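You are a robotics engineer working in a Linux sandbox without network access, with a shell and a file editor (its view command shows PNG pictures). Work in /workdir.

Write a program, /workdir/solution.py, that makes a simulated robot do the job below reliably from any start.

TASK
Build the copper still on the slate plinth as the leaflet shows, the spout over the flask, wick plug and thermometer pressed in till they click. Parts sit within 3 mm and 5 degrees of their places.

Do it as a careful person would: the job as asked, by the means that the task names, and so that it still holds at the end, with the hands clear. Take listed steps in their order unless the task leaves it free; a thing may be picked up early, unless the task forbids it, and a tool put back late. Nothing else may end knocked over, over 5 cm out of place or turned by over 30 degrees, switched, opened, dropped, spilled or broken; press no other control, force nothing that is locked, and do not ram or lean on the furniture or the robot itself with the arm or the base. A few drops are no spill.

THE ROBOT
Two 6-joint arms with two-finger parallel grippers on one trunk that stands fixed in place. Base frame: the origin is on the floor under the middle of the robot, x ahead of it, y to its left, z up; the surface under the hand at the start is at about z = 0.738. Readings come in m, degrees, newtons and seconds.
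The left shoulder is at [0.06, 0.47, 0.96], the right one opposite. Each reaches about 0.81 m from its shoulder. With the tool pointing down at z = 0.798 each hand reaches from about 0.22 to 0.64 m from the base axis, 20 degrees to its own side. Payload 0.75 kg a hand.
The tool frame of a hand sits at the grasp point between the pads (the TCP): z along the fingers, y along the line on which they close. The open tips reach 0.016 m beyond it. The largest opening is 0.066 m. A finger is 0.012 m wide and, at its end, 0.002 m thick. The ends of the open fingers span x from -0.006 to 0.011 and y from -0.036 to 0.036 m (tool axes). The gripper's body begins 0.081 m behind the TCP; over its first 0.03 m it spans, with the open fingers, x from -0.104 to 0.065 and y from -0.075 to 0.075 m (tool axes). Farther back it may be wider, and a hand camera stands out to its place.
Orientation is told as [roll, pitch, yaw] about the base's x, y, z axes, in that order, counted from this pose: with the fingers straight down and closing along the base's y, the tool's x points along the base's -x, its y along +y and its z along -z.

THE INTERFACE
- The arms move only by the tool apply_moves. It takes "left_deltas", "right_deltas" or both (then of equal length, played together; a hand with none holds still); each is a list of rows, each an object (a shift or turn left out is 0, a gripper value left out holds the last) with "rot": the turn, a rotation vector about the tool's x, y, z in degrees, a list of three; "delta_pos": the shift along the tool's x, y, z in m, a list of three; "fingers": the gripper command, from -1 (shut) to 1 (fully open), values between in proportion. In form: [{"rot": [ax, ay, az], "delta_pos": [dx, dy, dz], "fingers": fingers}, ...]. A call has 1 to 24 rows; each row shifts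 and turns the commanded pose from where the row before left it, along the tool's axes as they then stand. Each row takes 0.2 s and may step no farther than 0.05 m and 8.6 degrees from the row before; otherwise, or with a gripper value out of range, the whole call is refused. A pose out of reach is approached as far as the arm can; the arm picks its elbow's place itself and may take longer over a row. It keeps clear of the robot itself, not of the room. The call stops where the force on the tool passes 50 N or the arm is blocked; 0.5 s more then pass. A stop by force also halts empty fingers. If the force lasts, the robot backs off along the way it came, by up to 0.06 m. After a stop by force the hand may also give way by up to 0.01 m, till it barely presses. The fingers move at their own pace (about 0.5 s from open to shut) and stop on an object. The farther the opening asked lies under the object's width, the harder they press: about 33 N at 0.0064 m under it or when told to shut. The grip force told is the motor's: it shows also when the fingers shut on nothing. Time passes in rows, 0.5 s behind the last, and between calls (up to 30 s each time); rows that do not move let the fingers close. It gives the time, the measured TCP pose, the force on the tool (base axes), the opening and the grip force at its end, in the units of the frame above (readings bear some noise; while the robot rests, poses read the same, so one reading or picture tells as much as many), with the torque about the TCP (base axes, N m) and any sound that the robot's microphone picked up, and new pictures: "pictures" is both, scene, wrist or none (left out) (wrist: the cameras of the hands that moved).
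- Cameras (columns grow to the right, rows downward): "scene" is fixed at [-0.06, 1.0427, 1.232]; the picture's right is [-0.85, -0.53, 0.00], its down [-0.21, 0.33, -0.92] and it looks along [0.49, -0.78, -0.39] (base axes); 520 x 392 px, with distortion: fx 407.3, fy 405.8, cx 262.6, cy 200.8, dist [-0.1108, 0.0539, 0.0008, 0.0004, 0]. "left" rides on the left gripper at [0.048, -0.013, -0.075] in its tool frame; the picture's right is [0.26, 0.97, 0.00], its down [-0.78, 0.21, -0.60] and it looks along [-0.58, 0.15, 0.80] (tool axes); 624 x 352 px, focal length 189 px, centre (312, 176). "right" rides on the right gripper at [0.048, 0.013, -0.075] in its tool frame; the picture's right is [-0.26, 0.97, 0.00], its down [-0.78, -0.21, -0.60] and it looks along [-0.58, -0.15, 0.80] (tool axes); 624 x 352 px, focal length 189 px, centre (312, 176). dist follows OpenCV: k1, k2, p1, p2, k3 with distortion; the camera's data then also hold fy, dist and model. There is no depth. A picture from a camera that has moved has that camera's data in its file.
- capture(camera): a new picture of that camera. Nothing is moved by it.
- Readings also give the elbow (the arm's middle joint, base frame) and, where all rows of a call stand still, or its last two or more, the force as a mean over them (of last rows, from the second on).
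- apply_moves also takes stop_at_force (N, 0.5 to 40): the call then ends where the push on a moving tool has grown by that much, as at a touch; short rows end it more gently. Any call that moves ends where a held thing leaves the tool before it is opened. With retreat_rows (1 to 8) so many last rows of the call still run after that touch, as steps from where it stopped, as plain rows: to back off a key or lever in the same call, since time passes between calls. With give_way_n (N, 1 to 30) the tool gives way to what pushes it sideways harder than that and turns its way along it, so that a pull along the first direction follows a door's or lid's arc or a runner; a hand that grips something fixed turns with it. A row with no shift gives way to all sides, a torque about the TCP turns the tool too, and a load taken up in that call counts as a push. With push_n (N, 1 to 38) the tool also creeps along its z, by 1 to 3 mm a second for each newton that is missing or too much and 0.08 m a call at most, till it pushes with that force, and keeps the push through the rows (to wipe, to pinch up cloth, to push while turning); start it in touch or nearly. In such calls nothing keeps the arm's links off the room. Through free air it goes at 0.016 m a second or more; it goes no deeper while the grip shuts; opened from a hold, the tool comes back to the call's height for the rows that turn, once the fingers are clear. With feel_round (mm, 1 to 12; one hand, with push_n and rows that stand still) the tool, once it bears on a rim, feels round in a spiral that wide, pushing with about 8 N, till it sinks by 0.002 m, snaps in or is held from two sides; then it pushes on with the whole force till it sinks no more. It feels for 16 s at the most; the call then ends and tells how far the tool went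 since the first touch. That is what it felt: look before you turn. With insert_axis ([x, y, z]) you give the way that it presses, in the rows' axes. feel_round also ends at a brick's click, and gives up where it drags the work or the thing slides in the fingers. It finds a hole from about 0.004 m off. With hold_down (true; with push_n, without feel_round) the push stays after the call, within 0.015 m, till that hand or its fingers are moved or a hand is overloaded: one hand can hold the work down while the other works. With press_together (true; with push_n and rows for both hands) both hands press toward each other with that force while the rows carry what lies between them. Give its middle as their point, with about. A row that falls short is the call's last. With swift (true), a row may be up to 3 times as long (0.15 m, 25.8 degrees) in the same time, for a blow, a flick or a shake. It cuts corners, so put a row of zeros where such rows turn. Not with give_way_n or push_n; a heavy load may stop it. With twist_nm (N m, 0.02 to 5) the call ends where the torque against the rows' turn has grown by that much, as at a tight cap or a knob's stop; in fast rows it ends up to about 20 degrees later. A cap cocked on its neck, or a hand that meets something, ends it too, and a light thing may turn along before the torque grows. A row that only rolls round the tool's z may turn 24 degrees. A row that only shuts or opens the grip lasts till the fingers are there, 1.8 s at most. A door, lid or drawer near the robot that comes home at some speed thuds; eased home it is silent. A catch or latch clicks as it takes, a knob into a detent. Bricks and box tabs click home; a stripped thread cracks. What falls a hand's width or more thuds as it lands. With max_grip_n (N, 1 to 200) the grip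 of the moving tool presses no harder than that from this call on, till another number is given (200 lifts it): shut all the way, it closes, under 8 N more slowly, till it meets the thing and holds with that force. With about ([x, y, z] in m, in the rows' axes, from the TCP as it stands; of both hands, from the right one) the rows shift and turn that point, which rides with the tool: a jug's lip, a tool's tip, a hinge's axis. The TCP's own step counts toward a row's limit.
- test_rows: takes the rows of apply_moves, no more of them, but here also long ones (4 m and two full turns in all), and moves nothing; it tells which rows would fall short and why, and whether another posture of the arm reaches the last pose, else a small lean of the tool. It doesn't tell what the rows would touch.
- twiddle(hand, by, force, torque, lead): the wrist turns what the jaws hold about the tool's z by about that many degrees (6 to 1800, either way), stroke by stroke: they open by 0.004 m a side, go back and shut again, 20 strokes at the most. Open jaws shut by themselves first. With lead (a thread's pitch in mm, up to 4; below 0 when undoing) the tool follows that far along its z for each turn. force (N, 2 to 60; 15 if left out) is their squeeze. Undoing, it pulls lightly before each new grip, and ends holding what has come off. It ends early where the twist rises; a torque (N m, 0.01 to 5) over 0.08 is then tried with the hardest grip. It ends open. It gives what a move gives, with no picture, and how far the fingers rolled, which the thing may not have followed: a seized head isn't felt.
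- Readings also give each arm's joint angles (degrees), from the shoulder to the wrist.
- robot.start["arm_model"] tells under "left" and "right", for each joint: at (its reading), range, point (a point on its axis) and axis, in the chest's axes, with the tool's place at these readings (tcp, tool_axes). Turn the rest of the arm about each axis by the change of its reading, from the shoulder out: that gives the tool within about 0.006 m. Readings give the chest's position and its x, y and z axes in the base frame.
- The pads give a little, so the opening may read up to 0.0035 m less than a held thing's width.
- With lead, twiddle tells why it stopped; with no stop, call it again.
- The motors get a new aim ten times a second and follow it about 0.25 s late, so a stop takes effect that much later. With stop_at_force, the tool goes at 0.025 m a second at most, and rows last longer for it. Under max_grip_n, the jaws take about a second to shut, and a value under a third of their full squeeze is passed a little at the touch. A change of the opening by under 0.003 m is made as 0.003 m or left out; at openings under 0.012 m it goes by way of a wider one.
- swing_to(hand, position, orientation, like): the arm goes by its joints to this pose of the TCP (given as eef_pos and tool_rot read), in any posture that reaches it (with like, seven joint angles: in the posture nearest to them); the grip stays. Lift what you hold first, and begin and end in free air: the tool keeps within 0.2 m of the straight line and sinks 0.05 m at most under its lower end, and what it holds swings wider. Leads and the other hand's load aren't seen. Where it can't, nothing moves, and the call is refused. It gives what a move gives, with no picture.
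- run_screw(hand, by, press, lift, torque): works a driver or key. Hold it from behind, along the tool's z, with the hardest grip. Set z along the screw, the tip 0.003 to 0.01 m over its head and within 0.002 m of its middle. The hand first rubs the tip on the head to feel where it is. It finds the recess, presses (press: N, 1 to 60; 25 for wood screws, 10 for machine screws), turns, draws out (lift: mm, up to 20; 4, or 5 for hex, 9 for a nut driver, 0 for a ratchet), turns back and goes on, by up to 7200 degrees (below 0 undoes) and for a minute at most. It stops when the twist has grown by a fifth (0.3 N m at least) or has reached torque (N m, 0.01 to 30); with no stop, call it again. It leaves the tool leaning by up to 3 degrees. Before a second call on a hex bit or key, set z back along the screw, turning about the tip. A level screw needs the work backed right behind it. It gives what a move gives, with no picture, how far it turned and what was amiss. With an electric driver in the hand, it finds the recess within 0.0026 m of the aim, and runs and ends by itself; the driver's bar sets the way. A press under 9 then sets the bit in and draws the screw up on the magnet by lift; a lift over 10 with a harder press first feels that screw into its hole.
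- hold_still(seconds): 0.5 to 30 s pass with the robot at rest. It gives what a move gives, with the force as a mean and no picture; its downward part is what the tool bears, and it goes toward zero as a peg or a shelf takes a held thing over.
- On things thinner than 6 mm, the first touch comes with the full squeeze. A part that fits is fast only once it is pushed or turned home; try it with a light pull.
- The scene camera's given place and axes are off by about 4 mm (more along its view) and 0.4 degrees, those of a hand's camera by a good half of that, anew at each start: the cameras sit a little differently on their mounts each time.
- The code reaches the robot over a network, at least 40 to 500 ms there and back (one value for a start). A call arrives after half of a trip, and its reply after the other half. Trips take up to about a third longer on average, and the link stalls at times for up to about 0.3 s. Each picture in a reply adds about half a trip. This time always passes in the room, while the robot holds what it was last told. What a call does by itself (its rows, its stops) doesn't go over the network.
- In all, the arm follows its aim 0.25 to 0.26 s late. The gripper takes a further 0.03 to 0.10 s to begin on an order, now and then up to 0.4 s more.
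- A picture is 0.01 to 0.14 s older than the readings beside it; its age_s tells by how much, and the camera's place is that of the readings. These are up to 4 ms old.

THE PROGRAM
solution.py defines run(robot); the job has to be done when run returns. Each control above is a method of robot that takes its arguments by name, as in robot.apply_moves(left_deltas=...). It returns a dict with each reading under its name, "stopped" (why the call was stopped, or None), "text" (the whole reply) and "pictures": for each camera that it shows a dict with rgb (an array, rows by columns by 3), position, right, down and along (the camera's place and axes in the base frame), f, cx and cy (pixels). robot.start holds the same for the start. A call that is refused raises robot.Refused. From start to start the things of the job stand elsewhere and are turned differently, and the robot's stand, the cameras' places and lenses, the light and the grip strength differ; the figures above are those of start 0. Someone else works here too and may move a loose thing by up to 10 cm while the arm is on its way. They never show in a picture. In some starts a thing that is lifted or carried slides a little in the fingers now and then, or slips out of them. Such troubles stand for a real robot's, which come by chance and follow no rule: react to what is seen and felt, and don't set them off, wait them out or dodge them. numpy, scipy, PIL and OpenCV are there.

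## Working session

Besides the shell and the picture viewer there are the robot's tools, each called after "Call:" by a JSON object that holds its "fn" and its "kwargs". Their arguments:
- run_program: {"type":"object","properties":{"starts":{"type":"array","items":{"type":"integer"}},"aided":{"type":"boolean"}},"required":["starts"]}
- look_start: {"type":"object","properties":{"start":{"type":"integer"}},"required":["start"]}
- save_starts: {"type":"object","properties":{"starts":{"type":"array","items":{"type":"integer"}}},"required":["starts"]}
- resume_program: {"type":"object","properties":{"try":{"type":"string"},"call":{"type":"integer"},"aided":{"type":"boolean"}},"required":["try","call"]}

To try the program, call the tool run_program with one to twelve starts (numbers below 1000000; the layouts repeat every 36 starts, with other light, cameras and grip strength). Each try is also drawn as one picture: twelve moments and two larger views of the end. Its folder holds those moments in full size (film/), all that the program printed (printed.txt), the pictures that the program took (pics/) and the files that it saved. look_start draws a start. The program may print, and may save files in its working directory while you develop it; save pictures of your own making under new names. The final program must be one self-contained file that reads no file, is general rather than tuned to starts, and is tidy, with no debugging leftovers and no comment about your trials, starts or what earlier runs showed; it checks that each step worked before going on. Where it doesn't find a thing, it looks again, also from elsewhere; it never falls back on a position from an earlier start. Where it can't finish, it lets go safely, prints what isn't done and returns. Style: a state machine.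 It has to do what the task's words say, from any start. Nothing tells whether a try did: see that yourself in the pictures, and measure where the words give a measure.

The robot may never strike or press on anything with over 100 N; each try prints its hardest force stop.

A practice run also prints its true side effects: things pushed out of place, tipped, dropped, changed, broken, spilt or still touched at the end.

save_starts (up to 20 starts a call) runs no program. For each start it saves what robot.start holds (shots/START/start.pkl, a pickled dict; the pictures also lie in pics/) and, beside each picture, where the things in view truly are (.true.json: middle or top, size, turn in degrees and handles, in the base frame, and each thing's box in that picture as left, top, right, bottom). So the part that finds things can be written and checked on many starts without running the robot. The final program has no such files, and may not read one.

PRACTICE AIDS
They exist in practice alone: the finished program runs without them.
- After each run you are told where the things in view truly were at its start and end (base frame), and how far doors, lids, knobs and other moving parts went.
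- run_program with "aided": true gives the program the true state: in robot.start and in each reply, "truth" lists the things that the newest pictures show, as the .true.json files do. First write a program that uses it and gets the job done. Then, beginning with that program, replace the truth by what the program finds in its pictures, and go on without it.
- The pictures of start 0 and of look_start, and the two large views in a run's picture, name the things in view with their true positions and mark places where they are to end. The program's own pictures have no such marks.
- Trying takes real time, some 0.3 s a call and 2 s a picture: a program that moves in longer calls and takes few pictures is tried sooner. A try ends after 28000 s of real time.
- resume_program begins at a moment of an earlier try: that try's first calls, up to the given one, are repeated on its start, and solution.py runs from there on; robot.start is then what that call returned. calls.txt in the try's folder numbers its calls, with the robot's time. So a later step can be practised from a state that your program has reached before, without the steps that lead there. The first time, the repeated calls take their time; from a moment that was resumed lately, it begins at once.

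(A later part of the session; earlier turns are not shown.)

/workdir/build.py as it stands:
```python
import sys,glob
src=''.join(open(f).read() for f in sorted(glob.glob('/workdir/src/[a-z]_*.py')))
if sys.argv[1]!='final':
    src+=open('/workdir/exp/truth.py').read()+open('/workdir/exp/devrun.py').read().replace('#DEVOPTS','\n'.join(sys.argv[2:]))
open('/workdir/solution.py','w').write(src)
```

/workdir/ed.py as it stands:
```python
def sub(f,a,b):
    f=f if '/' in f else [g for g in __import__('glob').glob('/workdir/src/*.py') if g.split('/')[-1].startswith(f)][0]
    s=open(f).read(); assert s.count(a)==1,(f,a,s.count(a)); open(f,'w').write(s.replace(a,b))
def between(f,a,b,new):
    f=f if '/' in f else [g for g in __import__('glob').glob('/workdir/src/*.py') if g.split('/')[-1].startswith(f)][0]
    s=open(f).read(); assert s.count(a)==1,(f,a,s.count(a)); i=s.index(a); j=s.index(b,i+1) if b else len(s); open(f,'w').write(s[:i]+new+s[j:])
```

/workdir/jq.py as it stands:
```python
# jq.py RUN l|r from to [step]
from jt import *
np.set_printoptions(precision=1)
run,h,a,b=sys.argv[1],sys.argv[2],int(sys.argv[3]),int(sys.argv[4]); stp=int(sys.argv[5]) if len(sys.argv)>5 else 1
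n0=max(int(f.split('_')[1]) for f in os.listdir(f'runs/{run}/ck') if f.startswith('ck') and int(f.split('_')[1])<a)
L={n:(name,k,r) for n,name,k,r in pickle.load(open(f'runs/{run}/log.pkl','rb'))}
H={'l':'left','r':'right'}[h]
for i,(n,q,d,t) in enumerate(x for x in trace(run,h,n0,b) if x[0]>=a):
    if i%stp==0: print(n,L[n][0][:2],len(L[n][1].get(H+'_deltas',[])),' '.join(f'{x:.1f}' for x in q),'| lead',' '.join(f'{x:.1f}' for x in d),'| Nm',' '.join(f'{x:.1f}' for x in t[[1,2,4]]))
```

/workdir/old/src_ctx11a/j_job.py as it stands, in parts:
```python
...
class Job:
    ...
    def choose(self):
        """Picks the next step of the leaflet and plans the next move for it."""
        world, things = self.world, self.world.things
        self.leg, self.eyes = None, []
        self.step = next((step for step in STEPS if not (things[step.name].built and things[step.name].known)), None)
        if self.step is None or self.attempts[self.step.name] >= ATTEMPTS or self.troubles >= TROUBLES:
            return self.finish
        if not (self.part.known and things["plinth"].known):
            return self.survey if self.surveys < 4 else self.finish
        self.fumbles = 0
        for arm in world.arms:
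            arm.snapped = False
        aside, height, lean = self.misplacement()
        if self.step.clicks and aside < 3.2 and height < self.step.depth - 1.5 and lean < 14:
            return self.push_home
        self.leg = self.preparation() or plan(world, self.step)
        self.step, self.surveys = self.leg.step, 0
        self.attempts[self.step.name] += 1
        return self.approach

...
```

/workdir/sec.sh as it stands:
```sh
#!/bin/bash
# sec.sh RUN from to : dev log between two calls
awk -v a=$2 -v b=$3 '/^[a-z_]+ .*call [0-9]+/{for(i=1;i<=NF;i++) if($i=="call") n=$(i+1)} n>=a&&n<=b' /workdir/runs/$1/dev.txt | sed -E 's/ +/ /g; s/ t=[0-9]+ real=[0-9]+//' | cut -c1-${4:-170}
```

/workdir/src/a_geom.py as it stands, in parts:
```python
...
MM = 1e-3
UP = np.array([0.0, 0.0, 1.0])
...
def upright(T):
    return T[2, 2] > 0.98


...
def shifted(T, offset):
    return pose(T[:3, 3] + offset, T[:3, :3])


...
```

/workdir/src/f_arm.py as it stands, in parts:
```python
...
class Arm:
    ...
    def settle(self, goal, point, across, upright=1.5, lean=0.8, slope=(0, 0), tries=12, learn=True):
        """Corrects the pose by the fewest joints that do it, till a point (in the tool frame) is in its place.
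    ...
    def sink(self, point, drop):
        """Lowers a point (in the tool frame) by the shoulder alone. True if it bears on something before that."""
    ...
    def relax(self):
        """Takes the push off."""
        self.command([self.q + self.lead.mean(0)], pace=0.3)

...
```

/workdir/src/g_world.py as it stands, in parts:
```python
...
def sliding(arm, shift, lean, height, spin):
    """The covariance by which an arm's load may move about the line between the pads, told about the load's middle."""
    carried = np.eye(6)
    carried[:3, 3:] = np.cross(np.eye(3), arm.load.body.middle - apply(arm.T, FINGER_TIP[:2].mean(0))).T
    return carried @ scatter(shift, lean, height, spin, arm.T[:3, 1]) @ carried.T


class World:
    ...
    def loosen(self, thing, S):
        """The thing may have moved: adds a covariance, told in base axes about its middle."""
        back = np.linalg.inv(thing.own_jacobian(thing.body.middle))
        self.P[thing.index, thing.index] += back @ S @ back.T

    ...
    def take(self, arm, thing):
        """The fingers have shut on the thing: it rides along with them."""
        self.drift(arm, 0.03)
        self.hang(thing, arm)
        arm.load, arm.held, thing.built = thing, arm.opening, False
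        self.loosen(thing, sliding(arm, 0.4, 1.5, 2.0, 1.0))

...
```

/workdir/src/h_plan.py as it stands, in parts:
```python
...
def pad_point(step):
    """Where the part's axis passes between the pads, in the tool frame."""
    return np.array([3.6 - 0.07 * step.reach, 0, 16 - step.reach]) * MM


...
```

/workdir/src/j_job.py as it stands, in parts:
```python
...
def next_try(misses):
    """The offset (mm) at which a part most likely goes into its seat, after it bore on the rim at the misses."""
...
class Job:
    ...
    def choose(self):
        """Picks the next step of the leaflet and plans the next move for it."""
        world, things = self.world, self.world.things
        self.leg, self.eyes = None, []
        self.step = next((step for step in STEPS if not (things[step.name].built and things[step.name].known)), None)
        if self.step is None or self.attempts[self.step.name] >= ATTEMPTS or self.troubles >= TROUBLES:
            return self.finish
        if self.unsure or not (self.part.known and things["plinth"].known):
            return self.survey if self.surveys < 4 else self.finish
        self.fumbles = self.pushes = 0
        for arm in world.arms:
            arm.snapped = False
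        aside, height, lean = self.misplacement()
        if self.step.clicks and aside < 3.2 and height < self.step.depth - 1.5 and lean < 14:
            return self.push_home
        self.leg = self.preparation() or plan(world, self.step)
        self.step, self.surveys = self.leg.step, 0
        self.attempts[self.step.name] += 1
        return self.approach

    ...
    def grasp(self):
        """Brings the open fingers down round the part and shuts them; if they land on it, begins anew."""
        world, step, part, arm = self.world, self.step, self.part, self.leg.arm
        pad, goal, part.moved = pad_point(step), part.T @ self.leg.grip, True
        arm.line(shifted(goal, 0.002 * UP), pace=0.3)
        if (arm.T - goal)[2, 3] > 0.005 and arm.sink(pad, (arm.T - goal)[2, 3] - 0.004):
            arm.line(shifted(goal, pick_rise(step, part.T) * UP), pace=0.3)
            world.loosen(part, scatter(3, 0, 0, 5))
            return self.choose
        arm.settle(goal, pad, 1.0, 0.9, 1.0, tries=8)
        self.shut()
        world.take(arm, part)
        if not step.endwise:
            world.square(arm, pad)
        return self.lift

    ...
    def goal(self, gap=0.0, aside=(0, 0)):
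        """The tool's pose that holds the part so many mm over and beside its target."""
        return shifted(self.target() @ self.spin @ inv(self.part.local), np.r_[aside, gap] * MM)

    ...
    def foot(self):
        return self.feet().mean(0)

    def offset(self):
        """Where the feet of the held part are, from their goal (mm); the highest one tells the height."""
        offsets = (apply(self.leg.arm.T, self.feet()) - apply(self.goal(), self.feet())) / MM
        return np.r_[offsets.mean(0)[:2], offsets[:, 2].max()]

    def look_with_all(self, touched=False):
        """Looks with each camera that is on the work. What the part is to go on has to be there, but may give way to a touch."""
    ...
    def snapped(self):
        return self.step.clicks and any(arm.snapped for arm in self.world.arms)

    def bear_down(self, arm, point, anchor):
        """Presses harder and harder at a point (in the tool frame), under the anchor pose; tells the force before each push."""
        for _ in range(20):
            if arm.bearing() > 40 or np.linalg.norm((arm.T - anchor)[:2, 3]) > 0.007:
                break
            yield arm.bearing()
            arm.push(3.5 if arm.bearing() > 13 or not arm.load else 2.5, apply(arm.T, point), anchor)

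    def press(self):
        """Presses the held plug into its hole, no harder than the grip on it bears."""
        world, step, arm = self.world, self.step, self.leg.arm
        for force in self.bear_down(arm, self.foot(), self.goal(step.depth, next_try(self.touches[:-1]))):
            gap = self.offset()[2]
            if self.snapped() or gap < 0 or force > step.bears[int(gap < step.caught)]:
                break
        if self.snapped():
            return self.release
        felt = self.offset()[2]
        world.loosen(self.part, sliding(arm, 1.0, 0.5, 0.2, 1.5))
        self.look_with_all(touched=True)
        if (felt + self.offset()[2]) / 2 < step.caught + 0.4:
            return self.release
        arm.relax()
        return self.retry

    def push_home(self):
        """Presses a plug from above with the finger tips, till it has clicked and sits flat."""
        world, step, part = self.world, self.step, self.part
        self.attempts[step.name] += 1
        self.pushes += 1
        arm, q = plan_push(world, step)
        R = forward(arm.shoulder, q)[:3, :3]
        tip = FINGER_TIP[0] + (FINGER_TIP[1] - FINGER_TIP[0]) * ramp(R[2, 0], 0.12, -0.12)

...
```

```bash
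cd /workdir && ./sec.sh 049_start209 505 543 220; ./sec.sh 049_start209 585 597 220
```

```text
choose stove call 505
approach boiler call 505 right onto=stove risk=0 cost=3.4 q=[48. 62. 40. 0. 42. -0.]
 travel l 1 -> [ 1. -46. 125. -1. 70. 1.] off [ 0.6 -0.8 0.3 -1.4 0.1 1.2]
 travel r 2 -> [48. 59. 37. 0. 48. -0.] off [ 0.3 -0.2 -0.5 0.1 0.7 -0.1]
 look 511 r 0.2s boil(0.66,393,5) boil(0.66,390,1) | err vs plin [2.1 1.5 1.1] tilt 0.3/[0]
poise boiler call 511
 look 513 r 0.1s boil(0.6,395,2) boil(0.6,398,0) | err vs plin [2.1 1.5 1.1] tilt 0.2/[0]
 settle 3x [0. 0.7 1. ] [-0. -0.3 -0.3]
 look 517 r 0.1s boil(0.6,398,1) boil(0.6,394,1) | err vs plin [2.1 1.5 1.1] tilt 0.2/[0]
grasp boiler call 517
 sink 521 True 5.7,3.8,75.4(F2.1) 5.6,3.4,73.4(o0.11 F-0.3) 6.0,3.8,73.7(o0.34 F1.9) 4.9,3.8,70.6(o0.52 F3.0)
choose boiler call 522
approach boiler call 522 right onto=stove risk=0 cost=3.3 q=[48. 62. 40. 0. 42. -0.]
 travel r 1 -> [47. 60. 37. 1. 47. -0.] off [-0.1 0.3 -0.8 0.3 -0. -0.3]
 look 525 r 0.2s boil(0.62,394,3) boil(0.62,393,1) | err vs plin [2.1 1.2 1.1] tilt 0.2/[0]
poise boiler call 525
 look 527 r 0.1s boil(0.61,392,0) boil(0.61,396,0) | err vs plin [2. 1.2 1.1] tilt 0.2/[0]
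 settle 3x [ 0.5 0.1 -1.4] [-0. 0.3 -0. ]
 look 531 r 0.1s boil(0.61,393,1) boil(0.61,397,0) | err vs plin [1.9 1.1 1.1] tilt 0.2/[0]
grasp boiler call 531
 settle 2x [-0.1 -0.6 -0.4] [-0. 0.3 -0.1]
lift boiler call 535
 look 537 r 0.1s boil(0.65,277,0) boil(0.65,277,0) | err vs plin [ 1.6 -0.2 1. ] tilt 1.4/[1]
heave boiler call 537
 STOPPED 538 stopped in row 6 (right hand): the held thing left the tool; the commanded pose is now the measured one []
TROUBLE 538 heave the right arm fell short (stopped in row 6 (right hand): the held thing left the tool; the commanded pose is now the measured one)
recover boiler call 538
survey boiler call 542
 travel r 1 -> [ -1. -46. 124. 1. 71. -1.] off [-0.8 -1. -0.9 0.8 0.5 -1.2]
 travel l 1 -> [ -9. -28. 135. 0. 72. 7.] off [ 0. -1.1 -0.3 0.2 0.2 0.9]
 travel l 1 -> [ -9. -0. 110. -1. 71. 6.] off [-0.3 0. 0.5 -0.5 -0.4 -0.4]
 travel l 1 -> [-9. 18. 86. 0. 67. 6.] off [-0.2 0.4 -0. 0.1 -0.1 -0.2]
 travel l 1 -> [-31. 29. 69. 0. 68. -16.] off [-0.8 1.1 -1.6 0.1 0.6 -0.7]
 travel l 1 -> [-45. 37. 58. -0. 58. -30.] off [ 0.2 -0. 0.4 -0.2 0.2 0.5]
 travel l 1 -> [-55. 34. 62. 0. 73. -40.] off [-0.1 1.1 0.2 0.4 -0.4 -0.4]
 travel l 1 -> [-39. 15. 89. -0. 76. -24.] off [ 0.6 0.1 -0.5 -0.1 0.1 0.3]
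 travel l 1 -> [-64. 21. 79. 0. 74. -49.] off [-0.3 -0. -0.7 0.3 1.1 -0.2]
 travel l 1 -> [-57. 2. 106. 0. 71. -42.] off [-0.4 -0.5 0.4 0.3 -0.6 -0.4]
 travel l 1 -> [-40. -16. 126. 0. 69. -25.] off [ 0.3 -0.6 0.5 0.1 -0.7 0.3]
 travel l 1 -> [ -0. -45. 126. 0. 70. -0.] off [-0.3 -0.3 0.9 0. -0.1 -0.1]
 travel r 1 -> [ 9. -29. 134. -0. 74. -6.] off [ 0.4 -0.7 0. -0. 0.1 0.3]
 travel r 1 -> [ 9. -1. 108. -0. 72. -6.] off [ 0.3 -0.6 -0.2 -0.1 0.4 0. ]
 travel r 1 -> [ 9. 18. 84. -0. 68. -6.] off [ 0. 1. -0.8 -0. 0.5 0. ]
 travel r 1 -> [30. 28. 70. 0. 68. 15.] off [ 0.2 0.1 0.2 0. -0.3 -0.1]
 travel r 1 -> [45. 37. 57. -0. 58. 30.] off [ 0.2 0.2 0. -0. -0.1 0.1]
 travel r 1 -> [55. 34. 61. -0. 74. 40.] off [ 0. 1.4 -0.1 -0. -0.2 0.1]
 travel r 1 -> [40. 14. 89. -0. 77. 25.] off [ 0. -0.6 0.8 -0.1 -0.5 0.2]
 travel r 1 -> [64. 20. 81. -0. 73. 49.] off [ 0.1 -0.9 1.4 -0. -0.9 -0. ]
 travel r 1 -> [ 56. 2. 104. 0. 73. 41.] off [-0.6 -0.4 -0.5 0. 0.3 -0.8]
 travel r 1 -> [ 41. -16. 124. -0. 71. 26.] off [-0.2 -0.4 -0.1 -0.1 0.1 0. ]
 travel r 1 -> [ -1. -45. 125. 1. 70. -1.] off [-1. -0.2 -0.3 0.7 0.3 -1.3]
calibrate boiler call 589
review boiler call 589
 review 20 []
search boiler call 589
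 find boiler YES *2mm 57,54@53,5t0*2mm 30,19@39,-46t0 15,12@37,6t0 2s
 review 20 []
search boiler call 589
choose boiler call 589
approach boiler call 589 right onto=stove risk=0 cost=3.4 q=[48. 62. 40. 0. 42. -0.]
 travel r 1 -> [50. 59. 39. -1. 46. 2.] off [ 1.6 -0.2 1. -0.6 -0.7 1.8]
 look 592 r 0.2s boil(0.62,383,5) boil(0.61,386,1) | err vs plin [2.5 2.3 0.9] tilt 0.1/[0]
poise boiler call 592
 look 594 r 0.1s boil(0.12,379,16) boil(0.17,324,4) | err vs plin [-5.9 1.3 -3.7] tilt 0.1/[10]
TROUBLE 594 poise the boiler is not where it was
recover boiler call 594
survey boiler call 596
 travel r 1 -> [ 1. -46. 125. 0. 71. 1.] off [ 0.5 -0.7 -0.5 0. 0.9 0.7]
 travel l 1 -> [ -8. -28. 135. -0. 72. 7.] off [ 1. -0.7 0.1 -0.4 -0.3 0.7]
 travel l 1 -> [ -9. -0. 110. 0. 71. 6.] off [-0.3 -0.2 0.5 0. 0.1 -0.2]
 travel l 1 -> [-8. 19. 84. -0. 67. 6.] off [ 0.1 0.9 -1.1 -0.1 0.6 -0.2]
 travel l 1 -> [-31. 28. 70. -0. 67. -15.] off [-0.7 0.3 -0.3 -0. -0.1 -0.3]
 travel l 1 -> [-45. 37. 57. -0. 58. -30.] off [ 0.1 0.1 -0.2 -0.1 0.4 0.3]
 travel l 1 -> [-55. 34. 62. 0. 73. -40.] off [-0.3 1.8 -0.4 0.3 -0.4 -0.1]
 travel l 1 -> [-39. 14. 90. 0. 76. -25.] off [ 0.1 -1.1 0.9 0. -0.1 -0.3]
 travel l 1 -> [-63. 20. 82. 0. 72. -49.] off [ 0.6 -1. 1.7 0.1 -0.9 0.5]
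 travel l 1 -> [-56. 2. 105. 0. 72. -41.] off [ 0. -0.7 -0.4 0.1 0.4 0. ]
 travel l 1 -> [-41. -15. 125. 0. 70. -26.] off [-0.3 -0. -0.2 0.1 -0. -0.4]
 travel l 1 -> [ -1. -45. 125. 0. 70. -1.] off [-0.7 -0.3 -0.4 0. 0.2 -0.6]
 travel r 1 -> [ 9. -27. 134. -0. 73. -6.] off [-0.4 0.4 -0.3 -0.2 -0.2 -0.2]
 travel r 1 -> [ 8. -1. 108. 0. 72. -7.] off [-0.2 0.1 -1.2 0. -0. -0.2]
 travel r 1 -> [ 9. 17. 86. 0. 67. -6.] off [ 0. -0.6 1. 0.1 -0.4 0. ]
 travel r 1 -> [31. 29. 68. 0. 68. 15.] off [ 0.5 1.3 -1.9 0. 0.5 -0.1]
 travel r 1 -> [45. 37. 57. 0. 59. 30.] off [-0.1 -0.5 0.3 0.3 0.9 -0.3]
 travel r 1 -> [55. 34. 61. 0. 74. 40.] off [ 0. 1.8 0.1 0.1 -0.3 0.3]
 travel r 1 -> [39. 15. 89. 0. 77. 25.] off [-0.4 0.3 0.6 0. -0.4 0.1]
 travel r 1 -> [64. 21. 79. -0. 74. 49.] off [-0.1 0.1 -0.2 -0.1 -0.2 -0.3]
 travel r 1 -> [ 56. 2. 106. 0. 72. 42.] off [-0.2 -0.8 1. 0. -0.7 -0.2]
 travel r 1 -> [ 41. -15. 123. -0. 72. 27.] off [ 0.6 0. -1.2 -0.1 0.7 0.9]
 travel r 1 -> [ 1. -46. 126. -1. 70. 1.] off [ 0.7 -0.8 0.6 -0.6 -0.1 0.6]
```

```bash
cd /workdir && python jq.py 049_start211 l 478 494; grep -n "def lever" -A8 src/f_arm.py; sed -n 1,94p src/f_arm.py
```

```text
478 ap 2 -31.4 56.5 51.9 16.7 37.7 -26.3 | lead -0.0 -1.2 -0.3 0.4 -0.4 -0.1 | Nm 0.1 0.1 0.1
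479 ap 1 -31.4 56.5 51.7 16.8 38.0 -25.9 | lead -0.0 -1.1 -0.2 0.3 -0.7 -0.6 | Nm 1.3 2.2 1.3
480 ap 9 -31.4 56.0 51.2 15.5 42.3 -24.4 | lead 0.0 -4.5 -1.5 -0.1 0.4 0.3 | Nm 3.4 -0.0 -1.3
481 ap 1 -31.4 56.0 51.2 15.5 42.3 -24.4 | lead 0.0 -4.5 -1.5 -0.1 0.4 0.3 | Nm 2.8 -0.5 -1.5
482 ap 7 -31.4 56.0 51.0 15.4 43.2 -24.2 | lead -0.0 -6.1 -0.5 0.3 -0.8 -0.3 | Nm 5.8 1.0 -1.3
483 ap 19 -31.4 55.9 51.4 15.6 42.5 -24.6 | lead -0.0 -6.4 -0.5 0.3 -0.5 -0.1 | Nm 5.8 -1.2 -3.0
484 ap 9 -31.4 56.5 23.8 15.1 97.8 -24.8 | lead -0.0 -1.0 -1.9 0.3 1.2 0.2 | Nm 2.0 0.6 -0.7
485 ap 24 -31.4 56.7 29.5 15.1 98.5 -24.9 | lead 0.0 -17.4 9.0 0.6 0.6 0.3 | Nm 3.9 2.9 1.1
486 sw 0 -31.4 57.6 29.7 14.9 98.7 -24.9 | lead -0.0 -0.9 -0.2 0.2 -0.2 0.0 | Nm 2.3 1.0 -0.3
487 ap 24 -31.4 57.6 31.2 15.2 101.3 -24.7 | lead -0.6 -17.2 3.7 0.8 5.0 1.3 | Nm 3.1 2.6 1.2
488 sw 0 -31.4 58.2 31.8 14.9 101.0 -24.8 | lead -0.0 -0.6 -0.6 0.3 0.3 0.1 | Nm 1.7 0.6 -0.4
489 ap 24 -31.5 58.3 35.0 15.1 102.0 -24.8 | lead -0.4 -16.9 6.7 0.6 2.0 0.3 | Nm 1.8 0.5 -0.6
490 sw 0 -31.5 59.0 35.4 14.9 101.8 -25.0 | lead -0.0 -0.7 -0.4 0.2 0.3 0.2 | Nm 1.7 0.8 -0.2
491 ap 24 -31.5 59.2 37.2 15.0 104.1 -24.8 | lead -0.5 -17.2 5.5 0.9 3.3 0.9 | Nm 3.7 3.0 1.2
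492 sw 0 -31.5 60.0 37.3 14.8 104.0 -24.9 | lead 0.0 -0.8 -0.1 0.2 0.1 0.1 | Nm 1.5 0.7 -0.2
493 ap 3 -31.5 59.9 36.0 15.0 105.1 -25.0 | lead -0.0 -2.8 0.1 0.3 -0.4 0.1 | Nm 2.3 0.6 -0.9
494 ap 2 -31.5 60.3 35.8 15.0 105.0 -25.1 | lead 0.0 -0.8 -1.0 0.2 0.6 0.1 | Nm 2.9 2.4 0.9
54:def lever(q):
55-    """How far the wrist stands out from the shoulder."""
56-    return np.linalg.norm(links(q)[1][..., :2], axis=-1)
57-
58-
59-def joint_jacobian(shoulder, q, point):
60-    """Shift of a point on the tool and turn of the tool, per degree of each joint."""
61-    elbow, wrist, _, axes = links(q)
62-    levers = point - shoulder - np.array([0 * elbow] * 2 + [elbow] + [wrist] * 3)


# ---------------------------------------------------------------- the arms

SHOULDER = {"left": np.array([0.06, 0.47, 0.96]), "right": np.array([0.06, -0.47, 0.96])}
UPPER_ARM, FOREARM, HAND = np.array([0.06, 0.0, 0.3]), 0.3, 0.1998
Q_LOW = np.array([-125.0, -70.0, 20.0, -167.0, -97.0, -167.0])
Q_HIGH = np.array([125.0, 68.5, 168.0, 167.0, 118.0, 167.0])
SHOULDER_END, ELBOW_END = 69.9, 15.5
REST = np.array([0.0, -45.0, 125.0, 0.0, 70.0, 0.0])
STIFFNESS = np.array([4.0, 6.0, 5.0, 1.3, 1.5, 1.0])        # N m per degree
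JERK = np.array([0.08, 0.15, 0.18, 0.18, 0.18, 0.1])        # degrees by which a short joint move lands off
SHARED_LEAD = np.array([0.5, 0.0, 0.4, 0.8, 0.6, 0.6])      # how far a joint's leads for both ways change together
WIDEST = 0.066
STATES = 2 * 15 + 6 * (len(SHAPES) + 3)

# One finger in the tool frame, with y counted outward from its pad.
FINGER_TIP = np.array([(-1, 0, 16), (8.2, 0, 16), (-1, 3, 16), (8.2, 3.5, 16)]) * MM
FINGER_HEEL = np.array([(-25.4, 6.5, -53), (18.9, 5, -34.5), (-25.4, 25, -53), (18.9, 23.7, -34.5)]) * MM
FINGER_ROOT = np.array([(x, y, z) for y in (6, 26) for x, z in
                        ((19, -34), (25.8, -44), (25.5, -53), (18.3, -75), (-18.3, -75), (-24, -53))]) * MM
FINGER_POINTS = np.vstack([FINGER_TIP + s * (FINGER_HEEL - FINGER_TIP) for s in (0, .08, .18, .3, .45, .7, 1)]
                          + [FINGER_ROOT])
# Balls (x, y, z, radius) that fill the right hand's body; the left hand is its mirror image.
HAND_BALLS = np.array([(-80, 0, -115, 33), (-45, 0, -105, 22), (54, 14, -84, 14), (35, 14, -85, 8),
                       *[(0, y, -97, 30) for y in (-44, -15, 15, 44)],
                       (0, 0, -135, 36), (0, 0, -170, 34), (0, 0, -200, 36)]) * MM


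def both_fingers(points, opening):
    return [(points + [0, opening / 2, 0]) * [1, side, 1] for side in (1, -1)]


def links(q):
    """Elbow, wrist and tool pose as seen from the shoulder, and the joints' axes (q in degrees, any leading shape)."""
    waist = rot(2, q[..., 0])
    fore = waist @ rot(1, q[..., 1] + q[..., 2])
    rolled = fore @ rot(2, q[..., 3])
    R = rolled @ rot(1, q[..., 4]) @ rot(2, q[..., 5])
    elbow = waist @ rot(1, q[..., 1]) @ UPPER_ARM
    wrist = elbow + FOREARM * fore[..., 2]
    T = np.zeros(q.shape[:-1] + (4, 4))
    T[..., :3, :3], T[..., :3, 3], T[..., 3, 3] = R, wrist + HAND * R[..., 2], 1.0
    axes = np.stack([waist[..., 2], waist[..., 1], waist[..., 1], fore[..., 2], rolled[..., 1], R[..., 2]], -2)
    return elbow, wrist, T, axes


def forward(shoulder, q):
    T = links(q)[2]
    T[..., :3, 3] += shoulder
    return T


def lever(q):
    """How far the wrist stands out from the shoulder."""
    return np.linalg.norm(links(q)[1][..., :2], axis=-1)


def joint_jacobian(shoulder, q, point):
    """Shift of a point on the tool and turn of the tool, per degree of each joint."""
    elbow, wrist, _, axes = links(q)
    levers = point - shoulder - np.array([0 * elbow] * 2 + [elbow] + [wrist] * 3)
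    return np.vstack([np.cross(axes, levers).T, axes.T]) * math.radians(1)


def inverse(shoulder, T):
    """Joint angles for tool poses, for both ways of the wrist (axis -2); nan where out of reach."""
    R = T[..., :3, :3]
    w = T[..., :3, 3] - HAND * R[..., 2] - shoulder
    d, upper = np.linalg.norm(w, axis=-1), np.linalg.norm(UPPER_ARM)
    waist = np.degrees(np.arctan2(w[..., 1], w[..., 0]))
    lean = np.arctan2(np.hypot(w[..., 0], w[..., 1]), w[..., 2])
    with np.errstate(invalid="ignore"):
        lift = lean - np.arccos((upper ** 2 + d * d - FOREARM ** 2) / (2 * upper * d))
        fore = np.degrees(lean + np.arccos((FOREARM ** 2 + d * d - upper ** 2) / (2 * FOREARM * d)))
    lift = np.degrees(lift - math.atan2(UPPER_ARM[0], UPPER_ARM[2]))
    M = np.swapaxes(rot(2, waist) @ rot(1, fore), -1, -2) @ R
    first = np.degrees(np.arctan2(M[..., 1, 2], M[..., 0, 2]))
    bend = np.degrees(np.arccos(np.clip(M[..., 2, 2], -1, 1)))
    last = np.degrees(np.arctan2(M[..., 2, 1], -M[..., 2, 0]))
    return np.stack([np.stack([waist, lift, fore - lift, wrap(first + flip), side * bend, wrap(last + flip)], -1)
                     for side, flip in ((1, 0), (-1, 180))], -2)


class Trouble(Exception):
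    """A step did not work."""


class Arm:
    """One arm. Its joints truly stand some degrees off their readings; they are soft and stick,
    so the command has to lead them. Angles and poses given to it are true ones."""

    def __init__(self, robot, hand, index):
        self.robot, self.hand, self.index = robot, hand, slice(index, index + 15)
```

```bash
cd /workdir && cat src/h_plan.py
```

```text
# ---------------------------------------------------------------- keeping clear

PLATFORM = np.array([(-1.0, -1.0, 0.0), (0.175, 1.0, 0.84)])
SHOULDER_RADIUS = 0.095
FAR = 0.03
PUSHING_OPENING = 0.011
DRAG_RADIUS = 0.088     # the mean distance of the plinth's friction from its middle


class Space:
    """What one arm, with its fingers so far open, has to keep clear of."""

    def __init__(self, world, arm, opening, bodies, load=None, partner_at=()):
        self.arm, self.bodies, self.floor, self.ground = arm, bodies, world.floor, world.ground
        self.points = np.vstack(both_fingers(FINGER_POINTS, opening))
        if load:
            points = load.shape.points
            self.points = np.vstack([self.points, apply(inv(arm.T) @ load.T, points[::1 + len(points) // 90])])
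        partner, self.partner = world.other(arm), np.zeros((0, 4))
        fingers = np.vstack(both_fingers(np.array([(3, 4, 4), (0, 10, -22), (0, 15, -55)]) * MM, partner.opening))
        for q in partner_at:
            self.partner = np.vstack([self.partner, np.column_stack(partner.body_balls(q)),
                                      np.c_[apply(forward(partner.shoulder, q), fingers), [0.016, 0.022, 0.03] * 2]])

    def gaps(self, q):
        """For each row of joint angles the distance to each obstacle, up to FAR."""
        T = forward(self.arm.shoulder, q)
        middles, radii = self.arm.body_balls(q)
        points = np.concatenate([self.points @ np.swapaxes(T[:, :3, :3], 1, 2) + T[:, None, :3, 3], middles], 1)
        radii = np.r_[np.zeros(len(self.points)), radii + 4 * MM] * np.ones((len(q), 1))
        as_read = points + (forward(SHOULDER[self.arm.hand], q - self.arm.bias) - T)[:, None, :3, 3]    # where the robot takes them to be
        columns = [points[..., 2] - self.floor - radii, box_distance(points, *PLATFORM) - radii,
                   box_distance(as_read, *PLATFORM) - radii - 6 * MM,
                   (np.linalg.norm(points - self.arm.shoulder, axis=2) - radii)[:, :-4] - SHOULDER_RADIUS]
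        spots, radii = points.reshape(-1, 3), radii.ravel()
        if self.ground:
            columns.append(self.ground.distance(spots) - radii)
        if len(self.partner):
            columns.append((cdist(spots, self.partner[:, :3]) - self.partner[:, 3]).min(1) - radii - 0.012)
        spans = cdist(spots, np.reshape([body.middle for body in self.bodies], (-1, 3))) - radii[:, None]
        for body, span in zip(self.bodies, spans.T):
            gap = np.full(len(spots), FAR)
            k = np.flatnonzero(span < body.shape.radius + FAR)
            gap[k] = body.shape.distance(apply(inv(body.T), spots[k]), radii[k] + FAR) - radii[k]
            columns.append(gap)
        return np.minimum(np.stack([c.reshape(len(q), -1).min(1) for c in columns], 1), FAR)

    def route(self, goal, care=1.0):
        """Joint angles to pass, in straight joint moves, from where the arm stands to the goal, if there is a way.

        The clearance that is kept goes with care."""
        arm, ends = self.arm, np.array([self.arm.angles, goal])
        poses, end_gaps = forward(arm.shoulder, ends), self.gaps(ends)
        nodes = list(ends)
        for q, T in zip(ends, poses):
            back = unit((arm.shoulder - T[:3, 3]) * [1, 1, 0])
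            moves = [(4, 0), (8, 0), (13, 0), (19, 0), (26, 0), (5, 5), (10, 5), (17, 8), (25, 10), (3, 12), (12, 16)]
            nodes += list(arm.solve_near(np.array([shifted(T, (a * UP + b * back) / 100) for a, b in moves]), q))
            for wrist in (ends[0, 3:], ends[1, 3:], (0, 45, ends[0, 5]), (0, 45, ends[1, 5])):
                nodes += [np.r_[q[0], -25, 105, wrist], np.r_[q[0], -20, 70, wrist]]
        nodes = np.array([q for q in nodes if np.isfinite(q).all()])

        def clear(qs):
            T = forward(arm.shoulder, qs)
            away = cdist(T[:, :3, 3], poses[:, :3, 3]) + 0.001 * np.abs(qs[:, None, 3:] - ends[:, 3:]).max(2)
            need = np.minimum((np.minimum(0.7 * end_gaps, end_gaps - MM) + 0.15 * care * away[..., None]).min(1), 0.022 * care)
            return (self.gaps(qs) >= need).all(1)

        nodes = nodes[np.r_[True, True, clear(nodes[2:])]]
        spans = np.abs(nodes[:, None] - nodes) * [1.0, 1.0, 0.7, 0.35, 0.35, 0.25]
        costs, tested = np.linalg.norm(spans, axis=2) + 8.0, set()
        costs += 60.0 * (nodes[:, None, 4] * nodes[:, 4] < 0) * (1 + 2 * (np.minimum(
            *np.meshgrid(*[forward(arm.shoulder, nodes)[:, 2, 3]] * 2)) < self.floor + 0.25))
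        while True:
            lengths, before = dijkstra(costs, indices=1, return_predecessors=True)
            if not np.isfinite(lengths[0]):
                return None
            path = [0]
            while path[-1] != 1:
                path.append(before[path[-1]])
            for i, j in zip(path, path[1:]):
                if (i, j) not in tested:
                    tested.add((i, j))
                    if not clear(np.linspace(nodes[i], nodes[j], 4 + int(spans[i, j].sum() / 1.5))[1:-1]).all():
                        costs[i, j] = costs[j, i] = np.inf
                        break
            else:
                return nodes[path[1:]]


def strain(arm, q):
    """The cost of joint angles near their limits, a stretched elbow, a straight wrist or a shunned posture."""
    shunned = sum(4 * np.exp(-np.sum((q - bad) ** 2, -1) / 20 ** 2) for bad in arm.shunned)
    q = q - arm.bias
    room = np.minimum(q - Q_LOW, Q_HIGH - q) / [15, 12, 22, 25, 12, 20]
    room = np.concatenate([room, (np.abs(q[..., 4:5]) - 7) / 25], -1)
    return np.where((room > 0).all(-1), (2.5 * np.maximum(1 - room, 0) ** 2).sum(-1) + shunned, np.inf)


# ---------------------------------------------------------------- choosing grips and ways

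PITCHES = np.array([-115, -100, -88, -76, -66, -56, -45, -30, -15, 0, 12, 24, 36, 46, 55, 63, 70, 77, 84, 92, 100, 115, 130, 142, 155])
TURNS = np.r_[0:360:15, 7, 22, 158, 173, 187, 202, 338, 353]


def grips(step):
    """Tool poses in the part's frame, by pitch about the line of the pads and turn about the part's axis."""
    R = rot(2, TURNS)[None] @ (rot(0, np.array([90, -90])) if step.endwise else rot(1, 180 - PITCHES))[:, None]
    G = np.zeros(R.shape[:2] + (4, 4))
    G[..., :3, :3], G[..., 3, 3] = R, 1.0
    G[..., :3, 3] = (step.band * UP - R @ pad_point(step) / MM) * MM
    return G


def pad_point(step):
    """Where the part's axis passes between the pads, in the tool frame."""
    return np.array([3.6 - 0.07 * step.reach, 0, 16 - step.reach]) * MM


def open_for(step):
    return min(WIDEST, (step.width + step.play) * MM)


def levelled(step, T, arm):
    """The same pose of a round part, told with its y axis level and, if it stands, across the arm."""
    if step.keyed:
        return T
    level = np.cross(UP, T[:3, 2] if abs(T[2, 2]) < 0.97 else T[:3, 3] - arm.shoulder)
    return T @ pose(rotation=rot(2, heading(T[:3, :3].T @ level) - 90))


def rate(space, tools, rise):
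    """Cost and joint angles (for both ways of the wrist) of tool poses that are reached from above."""
    arm = space.arm
    qs = [arm.solve(tools + np.outer([0, 0, s * rise, 0], [0, 0, 0, 1])) for s in (0, 0.35, 1)]
    lean = np.degrees(np.arccos(np.clip(-tools[..., 2, 2], -1, 1)))
    cost = strain(arm, qs[0]) + 0.5 * strain(arm, qs[2]) + (lean[..., None] / 55) ** 2
    cost[~(np.ptp(qs, axis=0).max(-1) < 40)] = np.inf
    for q, least in zip(qs, (1.0 * MM, 1.0 * MM, 6 * MM)):
        k = np.isfinite(cost)
        if k.any():
            gaps = space.gaps(q[k])
            crowding = (1.2 * np.maximum(1 - gaps / 0.016, 0) ** 3).sum(1)
            cost[k] += np.where(gaps.min(1) > least, crowding, np.inf)
    return cost, qs[0]


@dataclass
class Leg:
    """One move of a part by one arm."""
    step: Step
    arm: Arm
    cost: float = np.inf
    grip: np.ndarray = None         # the tool's pose in the part's frame
    pick: np.ndarray = None         # joint angles at the pick
    place: np.ndarray = None        # and at the goal
    onto: Thing = None              # what the part is put on
    goal: np.ndarray = None         # its pose on that, unless it goes to its seat

    @property
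    def final(self):
        return self.goal is None


def pick_rise(step, T=np.eye(4)):
    """From how high the fingers come down on the part at that pose."""
    top = (SHAPES[step.name].points @ T[2, :3]).max()
    return top + (step.reach + 22.5 - step.band * T[2, 2]) * MM


def seat_rise(step, T):
    return max((step.depth + step.over + 26) * MM, pick_rise(step, T))


def pair(step, arm, picks, places):
    """The best pick and place that share a grip."""
    (c0, q0), (c1, q1) = picks, places
    best = Leg(step, arm)
    risks = step.risk + 3.0 * (step.name == "pipe") * np.cos(np.radians(TURNS)) ** 2     # it can swing between the pads
    for p in range(len(c0)):
        a, b = np.argwhere(np.isfinite(c0[p])), np.argwhere(np.isfinite(c1[p]))
        if len(a) and len(b):
            qa, qb = q0[p][tuple(a.T)], q1[p][tuple(b.T)]
            cost = c0[p][tuple(a.T)][:, None] + 1.3 * c1[p][tuple(b.T)] + 1.5 * (a[:, 1:] != b[:, 1]) + risks[a[:, :1]]
            cost += cdist(qa[:, 3:], qb[:, 3:], "cityblock") / 250 + np.abs(qa[:, 3:] - REST[3:]).sum(1)[:, None] / 400
            if step.keyed:
                cost[a[:, :1] != b[:, 0]] = np.inf
            i, j = np.unravel_index(np.argmin(cost), cost.shape)
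            if cost[i, j] < best.cost:
                best = Leg(step, arm, cost[i, j], grips(step)[p, a[i, 0]], qa[i], qb[j])
    return best


def room(world, points, *without):
    """How far the table is free round each point, but for some things."""
    taken = np.vstack([apply(b.T, b.shape.points[::3]) for b in world.bodies(*without)])
    return np.minimum(cKDTree(taken[:, :2]).query(points[:, :2])[0], world.ground.room_at(points))


def free_spots(world, step, count=7):
    """Places on the table, within reach of both arms, where the part can be put down."""
    thing = world.things[step.name]
    spots = np.stack(np.meshgrid(np.arange(0.23, 0.62, 0.015), np.arange(-0.33, 0.34, 0.015), [world.floor]), -1).reshape(-1, 3)
    free = room(world, spots, thing) - thing.shape.high[1]
    reach = np.max([np.linalg.norm((spots - arm.shoulder)[:, :2], axis=1) for arm in world.arms], axis=0)
    merit = np.where(free > 0.018, np.minimum(free, max(0.05, thing.shape.radius)) - 0.3 * reach, -np.inf)
    chosen = []
    while len(chosen) < count and np.isfinite(merit.max()):
        chosen.append(spots[np.argmax(merit)])
        merit[np.linalg.norm(spots - chosen[-1], axis=1) < 0.055] = -np.inf
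    return chosen


def rests(world, step):
    """Poses in which the part stays put on its way, each with what it then rests on."""
    thing, holder, ways = world.things[step.name], world.things["holder"], [np.eye(4)] * (step.name != "pipe")
    if step.name == "pipe" or step.clicks or not upright(thing.T):
        ways += [way for way in resting_poses(step.name) if -0.55 < way[2, 2] < 0.1]
    turns = [pose(rotation=R) for R in rot(2, np.arange(0, 360, 30))]
    ways = [each @ way for way in ways for each in (turns[::2] if step.keyed or not upright(way) else turns[:1])]
    places = [(holder.T @ PIPE_IN_HOLDER @ each, holder) for each in turns[2:-1] if step.name == "pipe" and holder.known]
    for T, onto in places + [(shifted(way, spot), world.table) for way, spot in product(ways, free_spots(world, step))]:
        if upright(T) and not step.keyed or room(world, apply(T, thing.shape.points[::5]), thing, onto).min() > 0.018:
            yield T, onto


def seat_pose(world, step):
    """Where the part is to sit, on the parts as they stand."""
    things = world.things
    T = pose((things[step.base].T @ step.seat)[:3, 3], things["plinth"].T[:3, :3])
    if step.name == "pipe":
        span = apply(things["coil"].T, [0, 0, 0.094]) - T[:3, 3]
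        T[:3, :3] = rot(2, heading(span))
        T[:3, 3] += T[:3, 0] * (np.linalg.norm(span[:2]) - PIPE_SPAN * MM) / 2
    return T


def drawn_place(world, step):
    """Where the leaflet has the part, on the plinth as it stands."""
    below = next((other for other in STEPS if other.name == step.base), None)
    return (drawn_place(world, below) if below else world.things["plinth"].T) @ step.seat


def options(world, step, T, rise, others):
    """For each arm the costs and joint angles of all grips on the part at that pose, among the other bodies."""
    bodies = others + [world.things[step.name].body.at(T)]
    return [rate(Space(world, arm, open_for(step), bodies), levelled(step, T, arm) @ grips(step), rise) for arm in world.arms]


def foreseen(world, step, done):
    """The bodies round the step's part as they will stand when some other steps are done."""
    places = {other.name: drawn_place(world, other) for other in done if not world.things[other.name].built}
    return [body.at(places.get(body.name, body.T)) for body in world.bodies(world.things[step.name])]


def plan(world, step, aside=False):
    """The next leg of a part's way to its seat: straight there, or aside to a spot where it is gripped anew."""
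    thing = world.things[step.name]
    kinds = step.kinds(head_down=thing.T[2, 2] < -0.9)
    now, then = world.bodies(thing), foreseen(world, step, STEPS[:ORDER[step.name]])
    seat = drawn_place(world, step) if aside else seat_pose(world, step)

    def rated(T, rise, others):
        return [options(world, kind, T, rise(kind, T), others) for kind in kinds]

    def best(picks, places):
        return min((pair(kind, arm, a, b) for kind, *both in zip(kinds, picks, places)
                    for arm, a, b in zip(world.arms, *both)), key=lambda each: each.cost)

    def by_grip(costs):
        return np.concatenate([kind.risk / 2 + cost.min(2 if step.keyed else (1, 2)).ravel()
                               for kind, both in zip(kinds, costs) for cost, _ in both])

    picks, seats = rated(thing.T, pick_rise, now), rated(seat, seat_rise, then)
    legs = [] if aside else [replace(best(picks, seats), onto=world.things[step.base])]
    stops = [(rest, onto, rated(rest, pick_rise, now)) for rest, onto in rests(world, step)] if aside or legs[0].cost > 6 else []
    if stops:
        tolls = np.array([7.0 if step.keyed and not upright(rest) else 1.5 for rest, _, _ in stops])
        onward = np.array([best(rated(rest, pick_rise, then) if aside else there, seats).cost for rest, _, there in stops])
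        holds = np.array([by_grip(there) for _, _, there in stops])
        hops = np.array([(hold + holds).min(1) for hold in holds]) + tolls + 3
        for _ in range(2):
            onward = np.minimum(onward, (hops + onward).min(1))
        for (rest, onto, there), further in zip(stops, tolls + onward):
            leg = best(picks, there)
            legs.append(replace(leg, cost=0.55 * leg.cost + further, onto=onto, goal=inv(onto.T) @ rest))
    leg = min(legs, key=lambda each: each.cost, default=None)
    if leg is None or not np.isfinite(leg.cost):
        raise Trouble(f"no grip takes the {step.name} to its place")
    leg.grip = inv(thing.T) @ levelled(step, thing.T, leg.arm) @ leg.grip
    return leg


def in_the_way(world, step):
    """Later steps whose parts have to go aside now: they hem in this step's part, or the growing still will hem them in."""
    def pick_cost(each, others):
        return min(20.0, *(cost.min() for kind in each.kinds()[1:]
                           for cost, _ in options(world, kind, world.things[kind.name].T, pick_rise(kind), others)))

    part = world.things[step.name]
    cost = pick_cost(step, world.bodies(part))
    for later in STEPS[ORDER[step.name] + 1:]:
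        thing = world.things[later.name]
        if thing.known and not thing.built:
            if cost > 9 and pick_cost(step, world.bodies(part, thing)) < cost - 6:
                yield later
            elif (pick_cost(later, foreseen(world, later, STEPS[:ORDER[later.name]])) > 9 and
                  pick_cost(later, foreseen(world, later, [step])) > pick_cost(later, world.bodies(thing)) + 1):
                yield later


def flat(points):
    """The x and y of points as complex numbers."""
    return points[..., 0] + 1j * points[..., 1]


def towed(places, rings, shifts):
    """The plinth's places (middle and direction, both flat) after each ring was pulled by each shift; it trails behind."""
    middle, way, rings = places[..., 0, None, None], places[..., 1, None, None], rings[:, None]
    pin = middle + rings * way + shifts
    for _ in range(6):
        way = way * np.exp(1j * (shifts / way).imag * rings / (DRAG_RADIUS ** 2 + rings ** 2) / 6)
    return np.stack([pin - rings * way, way], -1)


def plan_tow(world, home):
    """The first of one or two legs that bring the plinth's rings into better reach, if that is worth it.

    The plinth stays near its home pose."""
    plinth, rings = world.things["plinth"], np.array([tow.seat[0, 3] for tow in TOWS])
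    now, home, outline = flat(plinth.T.T[[3, 0]]), flat(home.T[[3, 0]]), flat(plinth.shape.solids[0].creases[::5])

    def hardship(places, leeway=1.0):
        reach = np.min([abs(places[..., :1] + places[..., 1:] * rings - flat(arm.shoulder)) for arm in world.arms], axis=0)
        reach[..., 0] += 0.04 * ramp(reach[..., 0] - reach[..., 1], 0.085, 0.12)    # the hand has to come round the pillar
        strayed = np.maximum(abs(places[..., 0] - home[0]) / 0.044, abs(np.angle(places[..., 1] / home[1], True)) / 26)
        return np.where(strayed > leeway, np.inf, np.sum((np.maximum(reach - [0.62, 0.63, 0.64], 0) / 0.02) ** 2, -1))

    def room_round(places):
        points = places[..., :1] + places[..., 1:] * outline
        return room(world, np.c_[points.real.ravel(), points.imag.ravel(), np.zeros(points.size)], plinth).reshape(points.shape)

    def fits(places):
        return (room_round(places) > np.minimum(room_round(now) - 0.002, 0.012)).all(-1)

    picks = [[rate(Space(world, arm, open_for(tow), world.bodies()), plinth.T @ tow.seat @ grips(tow), pick_rise(tow))
              for arm in world.arms] for tow in TOWS]
    handy = np.array([[cost.min() < 5.5 for cost, _ in both] for both in picks])
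    firsts = towed(now, rings, 0.08 * flat(disc(33)))
    which, shift = np.nonzero(handy.any(1)[:, None] & np.isfinite(hardship(firsts)) & fits(firsts) & fits((firsts + now) / 2))
    firsts, shifts = firsts[which, shift], 0.08 * flat(disc(11))
    seconds = towed(firsts, rings[handy.any(1)], shifts)
    costs = hardship(seconds) + 4 * (shifts != 0) + 0.02 * hardship(firsts)[:, None, None]
    worth = costs < hardship(now, 1.08) - (3 if plinth.moved else 10)
    worth[worth] = fits(seconds[worth])
    costs = costs.min((1, 2), where=worth, initial=np.inf)
    for k in np.argsort(costs)[:min(np.isfinite(costs).sum(), 30)]:
        tow, (middle, way) = TOWS[which[k]], firsts[k]
        goal = pose([middle.real, middle.imag, world.floor], rot(2, np.angle(way, True)))
        for arm, pick in compress(zip(world.arms, picks[which[k]]), handy[which[k]]):
            space = Space(world, arm, open_for(tow), world.bodies(plinth))
            leg = pair(tow, arm, pick, rate(space, goal @ tow.seat @ grips(tow), pick_rise(tow)))
            if np.isfinite(leg.cost) and np.abs(leg.place - leg.pick).max() < 60:
                return replace(leg, grip=tow.seat @ leg.grip, onto=world.table, goal=inv(world.table.T) @ goal)
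    return None


def plan_carry(world, step, arm, goal, rise):
    """The turn about its axis with which the held part is best put at the goal, and the joint angles there."""
    thing = arm.load
    hold, across = inv(thing.local), (inv(goal) @ levelled(step, goal, arm))[:3, 1]
    spins = [0.0] if step.keyed else np.arange(0, 360, 7.5) + heading(across) - heading(hold[:3, 1])
    spins = np.array([pose(rotation=rot(2, a)) for a in spins])
    space = Space(world, arm, open_for(step), world.bodies(thing))
    cost, q = rate(space, goal @ spins @ hold, rise)
    cost = cost + np.abs(q - arm.angles)[..., 3:].sum(-1) / 300 + 1.2 * (q[..., 4] * arm.angles[4] < 0)
    i, j = np.unravel_index(np.argmin(np.nan_to_num(cost, nan=np.inf)), cost.shape)
    if not np.isfinite(cost[i, j]):
        raise Trouble(f"the {step.name} can't be set down as it is held")
    return spins[i], q[i, j]


def plan_push(world, step):
    """The arm and the joint angles with which the finger tips best press on a plug's head."""
    tools = seat_pose(world, step) @ grips(replace(step, band=step.head + step.depth, reach=0))
    rated = [(arm, *rate(Space(world, arm, PUSHING_OPENING, world.bodies(world.things[step.name])), tools, 0.03))
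             for arm in world.arms]
    arm, cost, q = min(rated, key=lambda each: each[1].min())
    if not np.isfinite(cost.min()):
        raise Trouble(f"no hand can press on the {step.name}")
    return arm, q.reshape(-1, 6)[cost.argmin()]


def viewpoints(space, point, slant, others):
    """Joint angles and places from which an arm's camera sees a point, best first.

    It should look down by about slant, and another way than from the other places."""
    arm = space.arm
    d, high, around, roll = (a.ravel() for a in np.meshgrid(
        [0.15, 0.18, 0.22, 0.27, 0.33, 0.4, 0.48], [10, 22, 35, 50, 65, 78], np.arange(0, 360, 18), [0, -35, 35, 90, -90, 140, 220]))
    R = rot(2, around) @ rot(1, 90 + high) @ rot(2, 90 + roll)
    cameras = np.tile(np.eye(4), (len(d), 1, 1))
    cameras[:, :3, :3], cameras[:, :3, 3] = R @ rot(0, -20), point - d[:, None] * R[:, :, 2]
    q = arm.solve(cameras @ inv(arm.camera.local))
    cost = d / 0.07 + ((high - slant) / 30) ** 2
    for eye in others:
        alike = R[:, :, 2] @ unit(point - eye)
        cost += 1.2 * (R[:, :2, 2] @ unit((point - eye)[:2])) ** 2 + 3.0 * ramp(alike, 0.8, 1.0)
    cost = cost[:, None] + strain(arm, q) + np.abs(q[..., 3:] - REST[3:]).sum(-1) / 150 + 2.0 * (q[..., 4] < 0)
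    order = np.argsort(np.nan_to_num(cost, nan=np.inf).ravel())[:np.isfinite(cost).sum()]
    for start in range(0, min(len(order), 800), 80):
        batch = order[start:start + 80]
        for k in batch[space.gaps(q.reshape(-1, 6)[batch]).min(1) > 0.024]:
            yield q.reshape(-1, 6)[k], cameras[k // 2, :3, 3]
```

```bash
cd /workdir && cp -r src old/src_ctx15a && cat > e.py <<'E'
from ed import *
sub('j_','''        self.fumbles = self.pushes = 0
''','''        self.fumbles = 0
''')
sub('j_','''height < self.step.depth - 1.5 and lean < 14:''','''height < self.step.depth - 1.5 and lean < 9 and self.pushes < 2:''')
sub('j_','''        if (arm.T - goal)[2, 3] > 0.005 and arm.sink(pad, (arm.T - goal)[2, 3] - 0.004):
''','''        if (arm.T - goal)[2, 3] > 0.005 and all(arm.sink(pad, (arm.T - goal)[2, 3] - 0.004) for _ in range(2)):
''')
sub('j_','''        world.take(arm, part)
        if not step.endwise:''','''        self.pushes = 0
        world.take(arm, part)
        if not step.endwise:''')
between('j_','''    def press(self):''','''    def push_home(self):''','''    def press(self):
        """Presses the held plug into its hole, no harder than the grip on it bears and only while it stays upright."""
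        world, step, arm = self.world, self.step, self.leg.arm
        anchor, keels = self.goal(step.depth, next_try(self.touches[:-1])), False
        for force in self.bear_down(arm, self.foot(), anchor):
            gap = self.offset()[2]
            keels = gap < step.caught and np.linalg.norm((arm.T - anchor)[:2, 3]) > 0.12 * step.band * MM
            if self.snapped() or keels or gap < 0 or force > step.bears[int(gap < step.caught)]:
                break
        if self.snapped():
            return self.release
        felt = self.offset()[2]
        if keels:
            arm.relax()
            arm.settle(shifted(anchor, (arm.T - anchor)[2, 3] * UP), pad_point(step), 0.7, 1.0, 2.0, tries=3, learn=False)
        world.loosen(self.part, sliding(arm, 1.0, 0.5, 0.2, 1.5))
        self.look_with_all(touched=True)
        if (felt + self.offset()[2]) / 2 < step.caught + 0.4:
            return self.release
        arm.relax()
        return self.retry

''')
E
python e.py; cat ed.py; grep -n "def press" -A26 src/j_job.py | tail -8; ls runs/049_start213/ck | grep -E "ck_(2[6-9]|3[0-4])"; python build.py dev "DEV['stop']=('stove','approach')" "DEV['resume']='/workdir/runs/049_start213/ck/ck_280_press.pkl'"
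```

```text
def sub(f,a,b):
    f=f if '/' in f else [g for g in __import__('glob').glob('/workdir/src/*.py') if g.split('/')[-1].startswith(f)][0]
    s=open(f).read(); assert s.count(a)==1,(f,a,s.count(a)); open(f,'w').write(s.replace(a,b))
def between(f,a,b,new):
    f=f if '/' in f else [g for g in __import__('glob').glob('/workdir/src/*.py') if g.split('/')[-1].startswith(f)][0]
    s=open(f).read(); assert s.count(a)==1,(f,a,s.count(a)); i=s.index(a); j=s.index(b,i+1) if b else len(s); open(f,'w').write(s[:i]+new+s[j:])
497-        arm.relax()
498-        return self.retry
499-
500-    def push_home(self):
501-        """Presses a plug from above with the finger tips, till it has clicked and sits flat."""
502-        world, step, part = self.world, self.step, self.part
503-        self.attempts[step.name] += 1
504-        self.pushes += 1
ck_261_align.pkl
ck_269_insert.pkl
ck_280_press.pkl
ck_289_release.pkl
ck_292_check.pkl
ck_296_choose.pkl
ck_296_push_home.pkl
ck_323_check.pkl
ck_324_choose.pkl
ck_324_push_home.pkl
ck_347_check.pkl
ck_348_choose.pkl
ck_348_push_home.pkl
```

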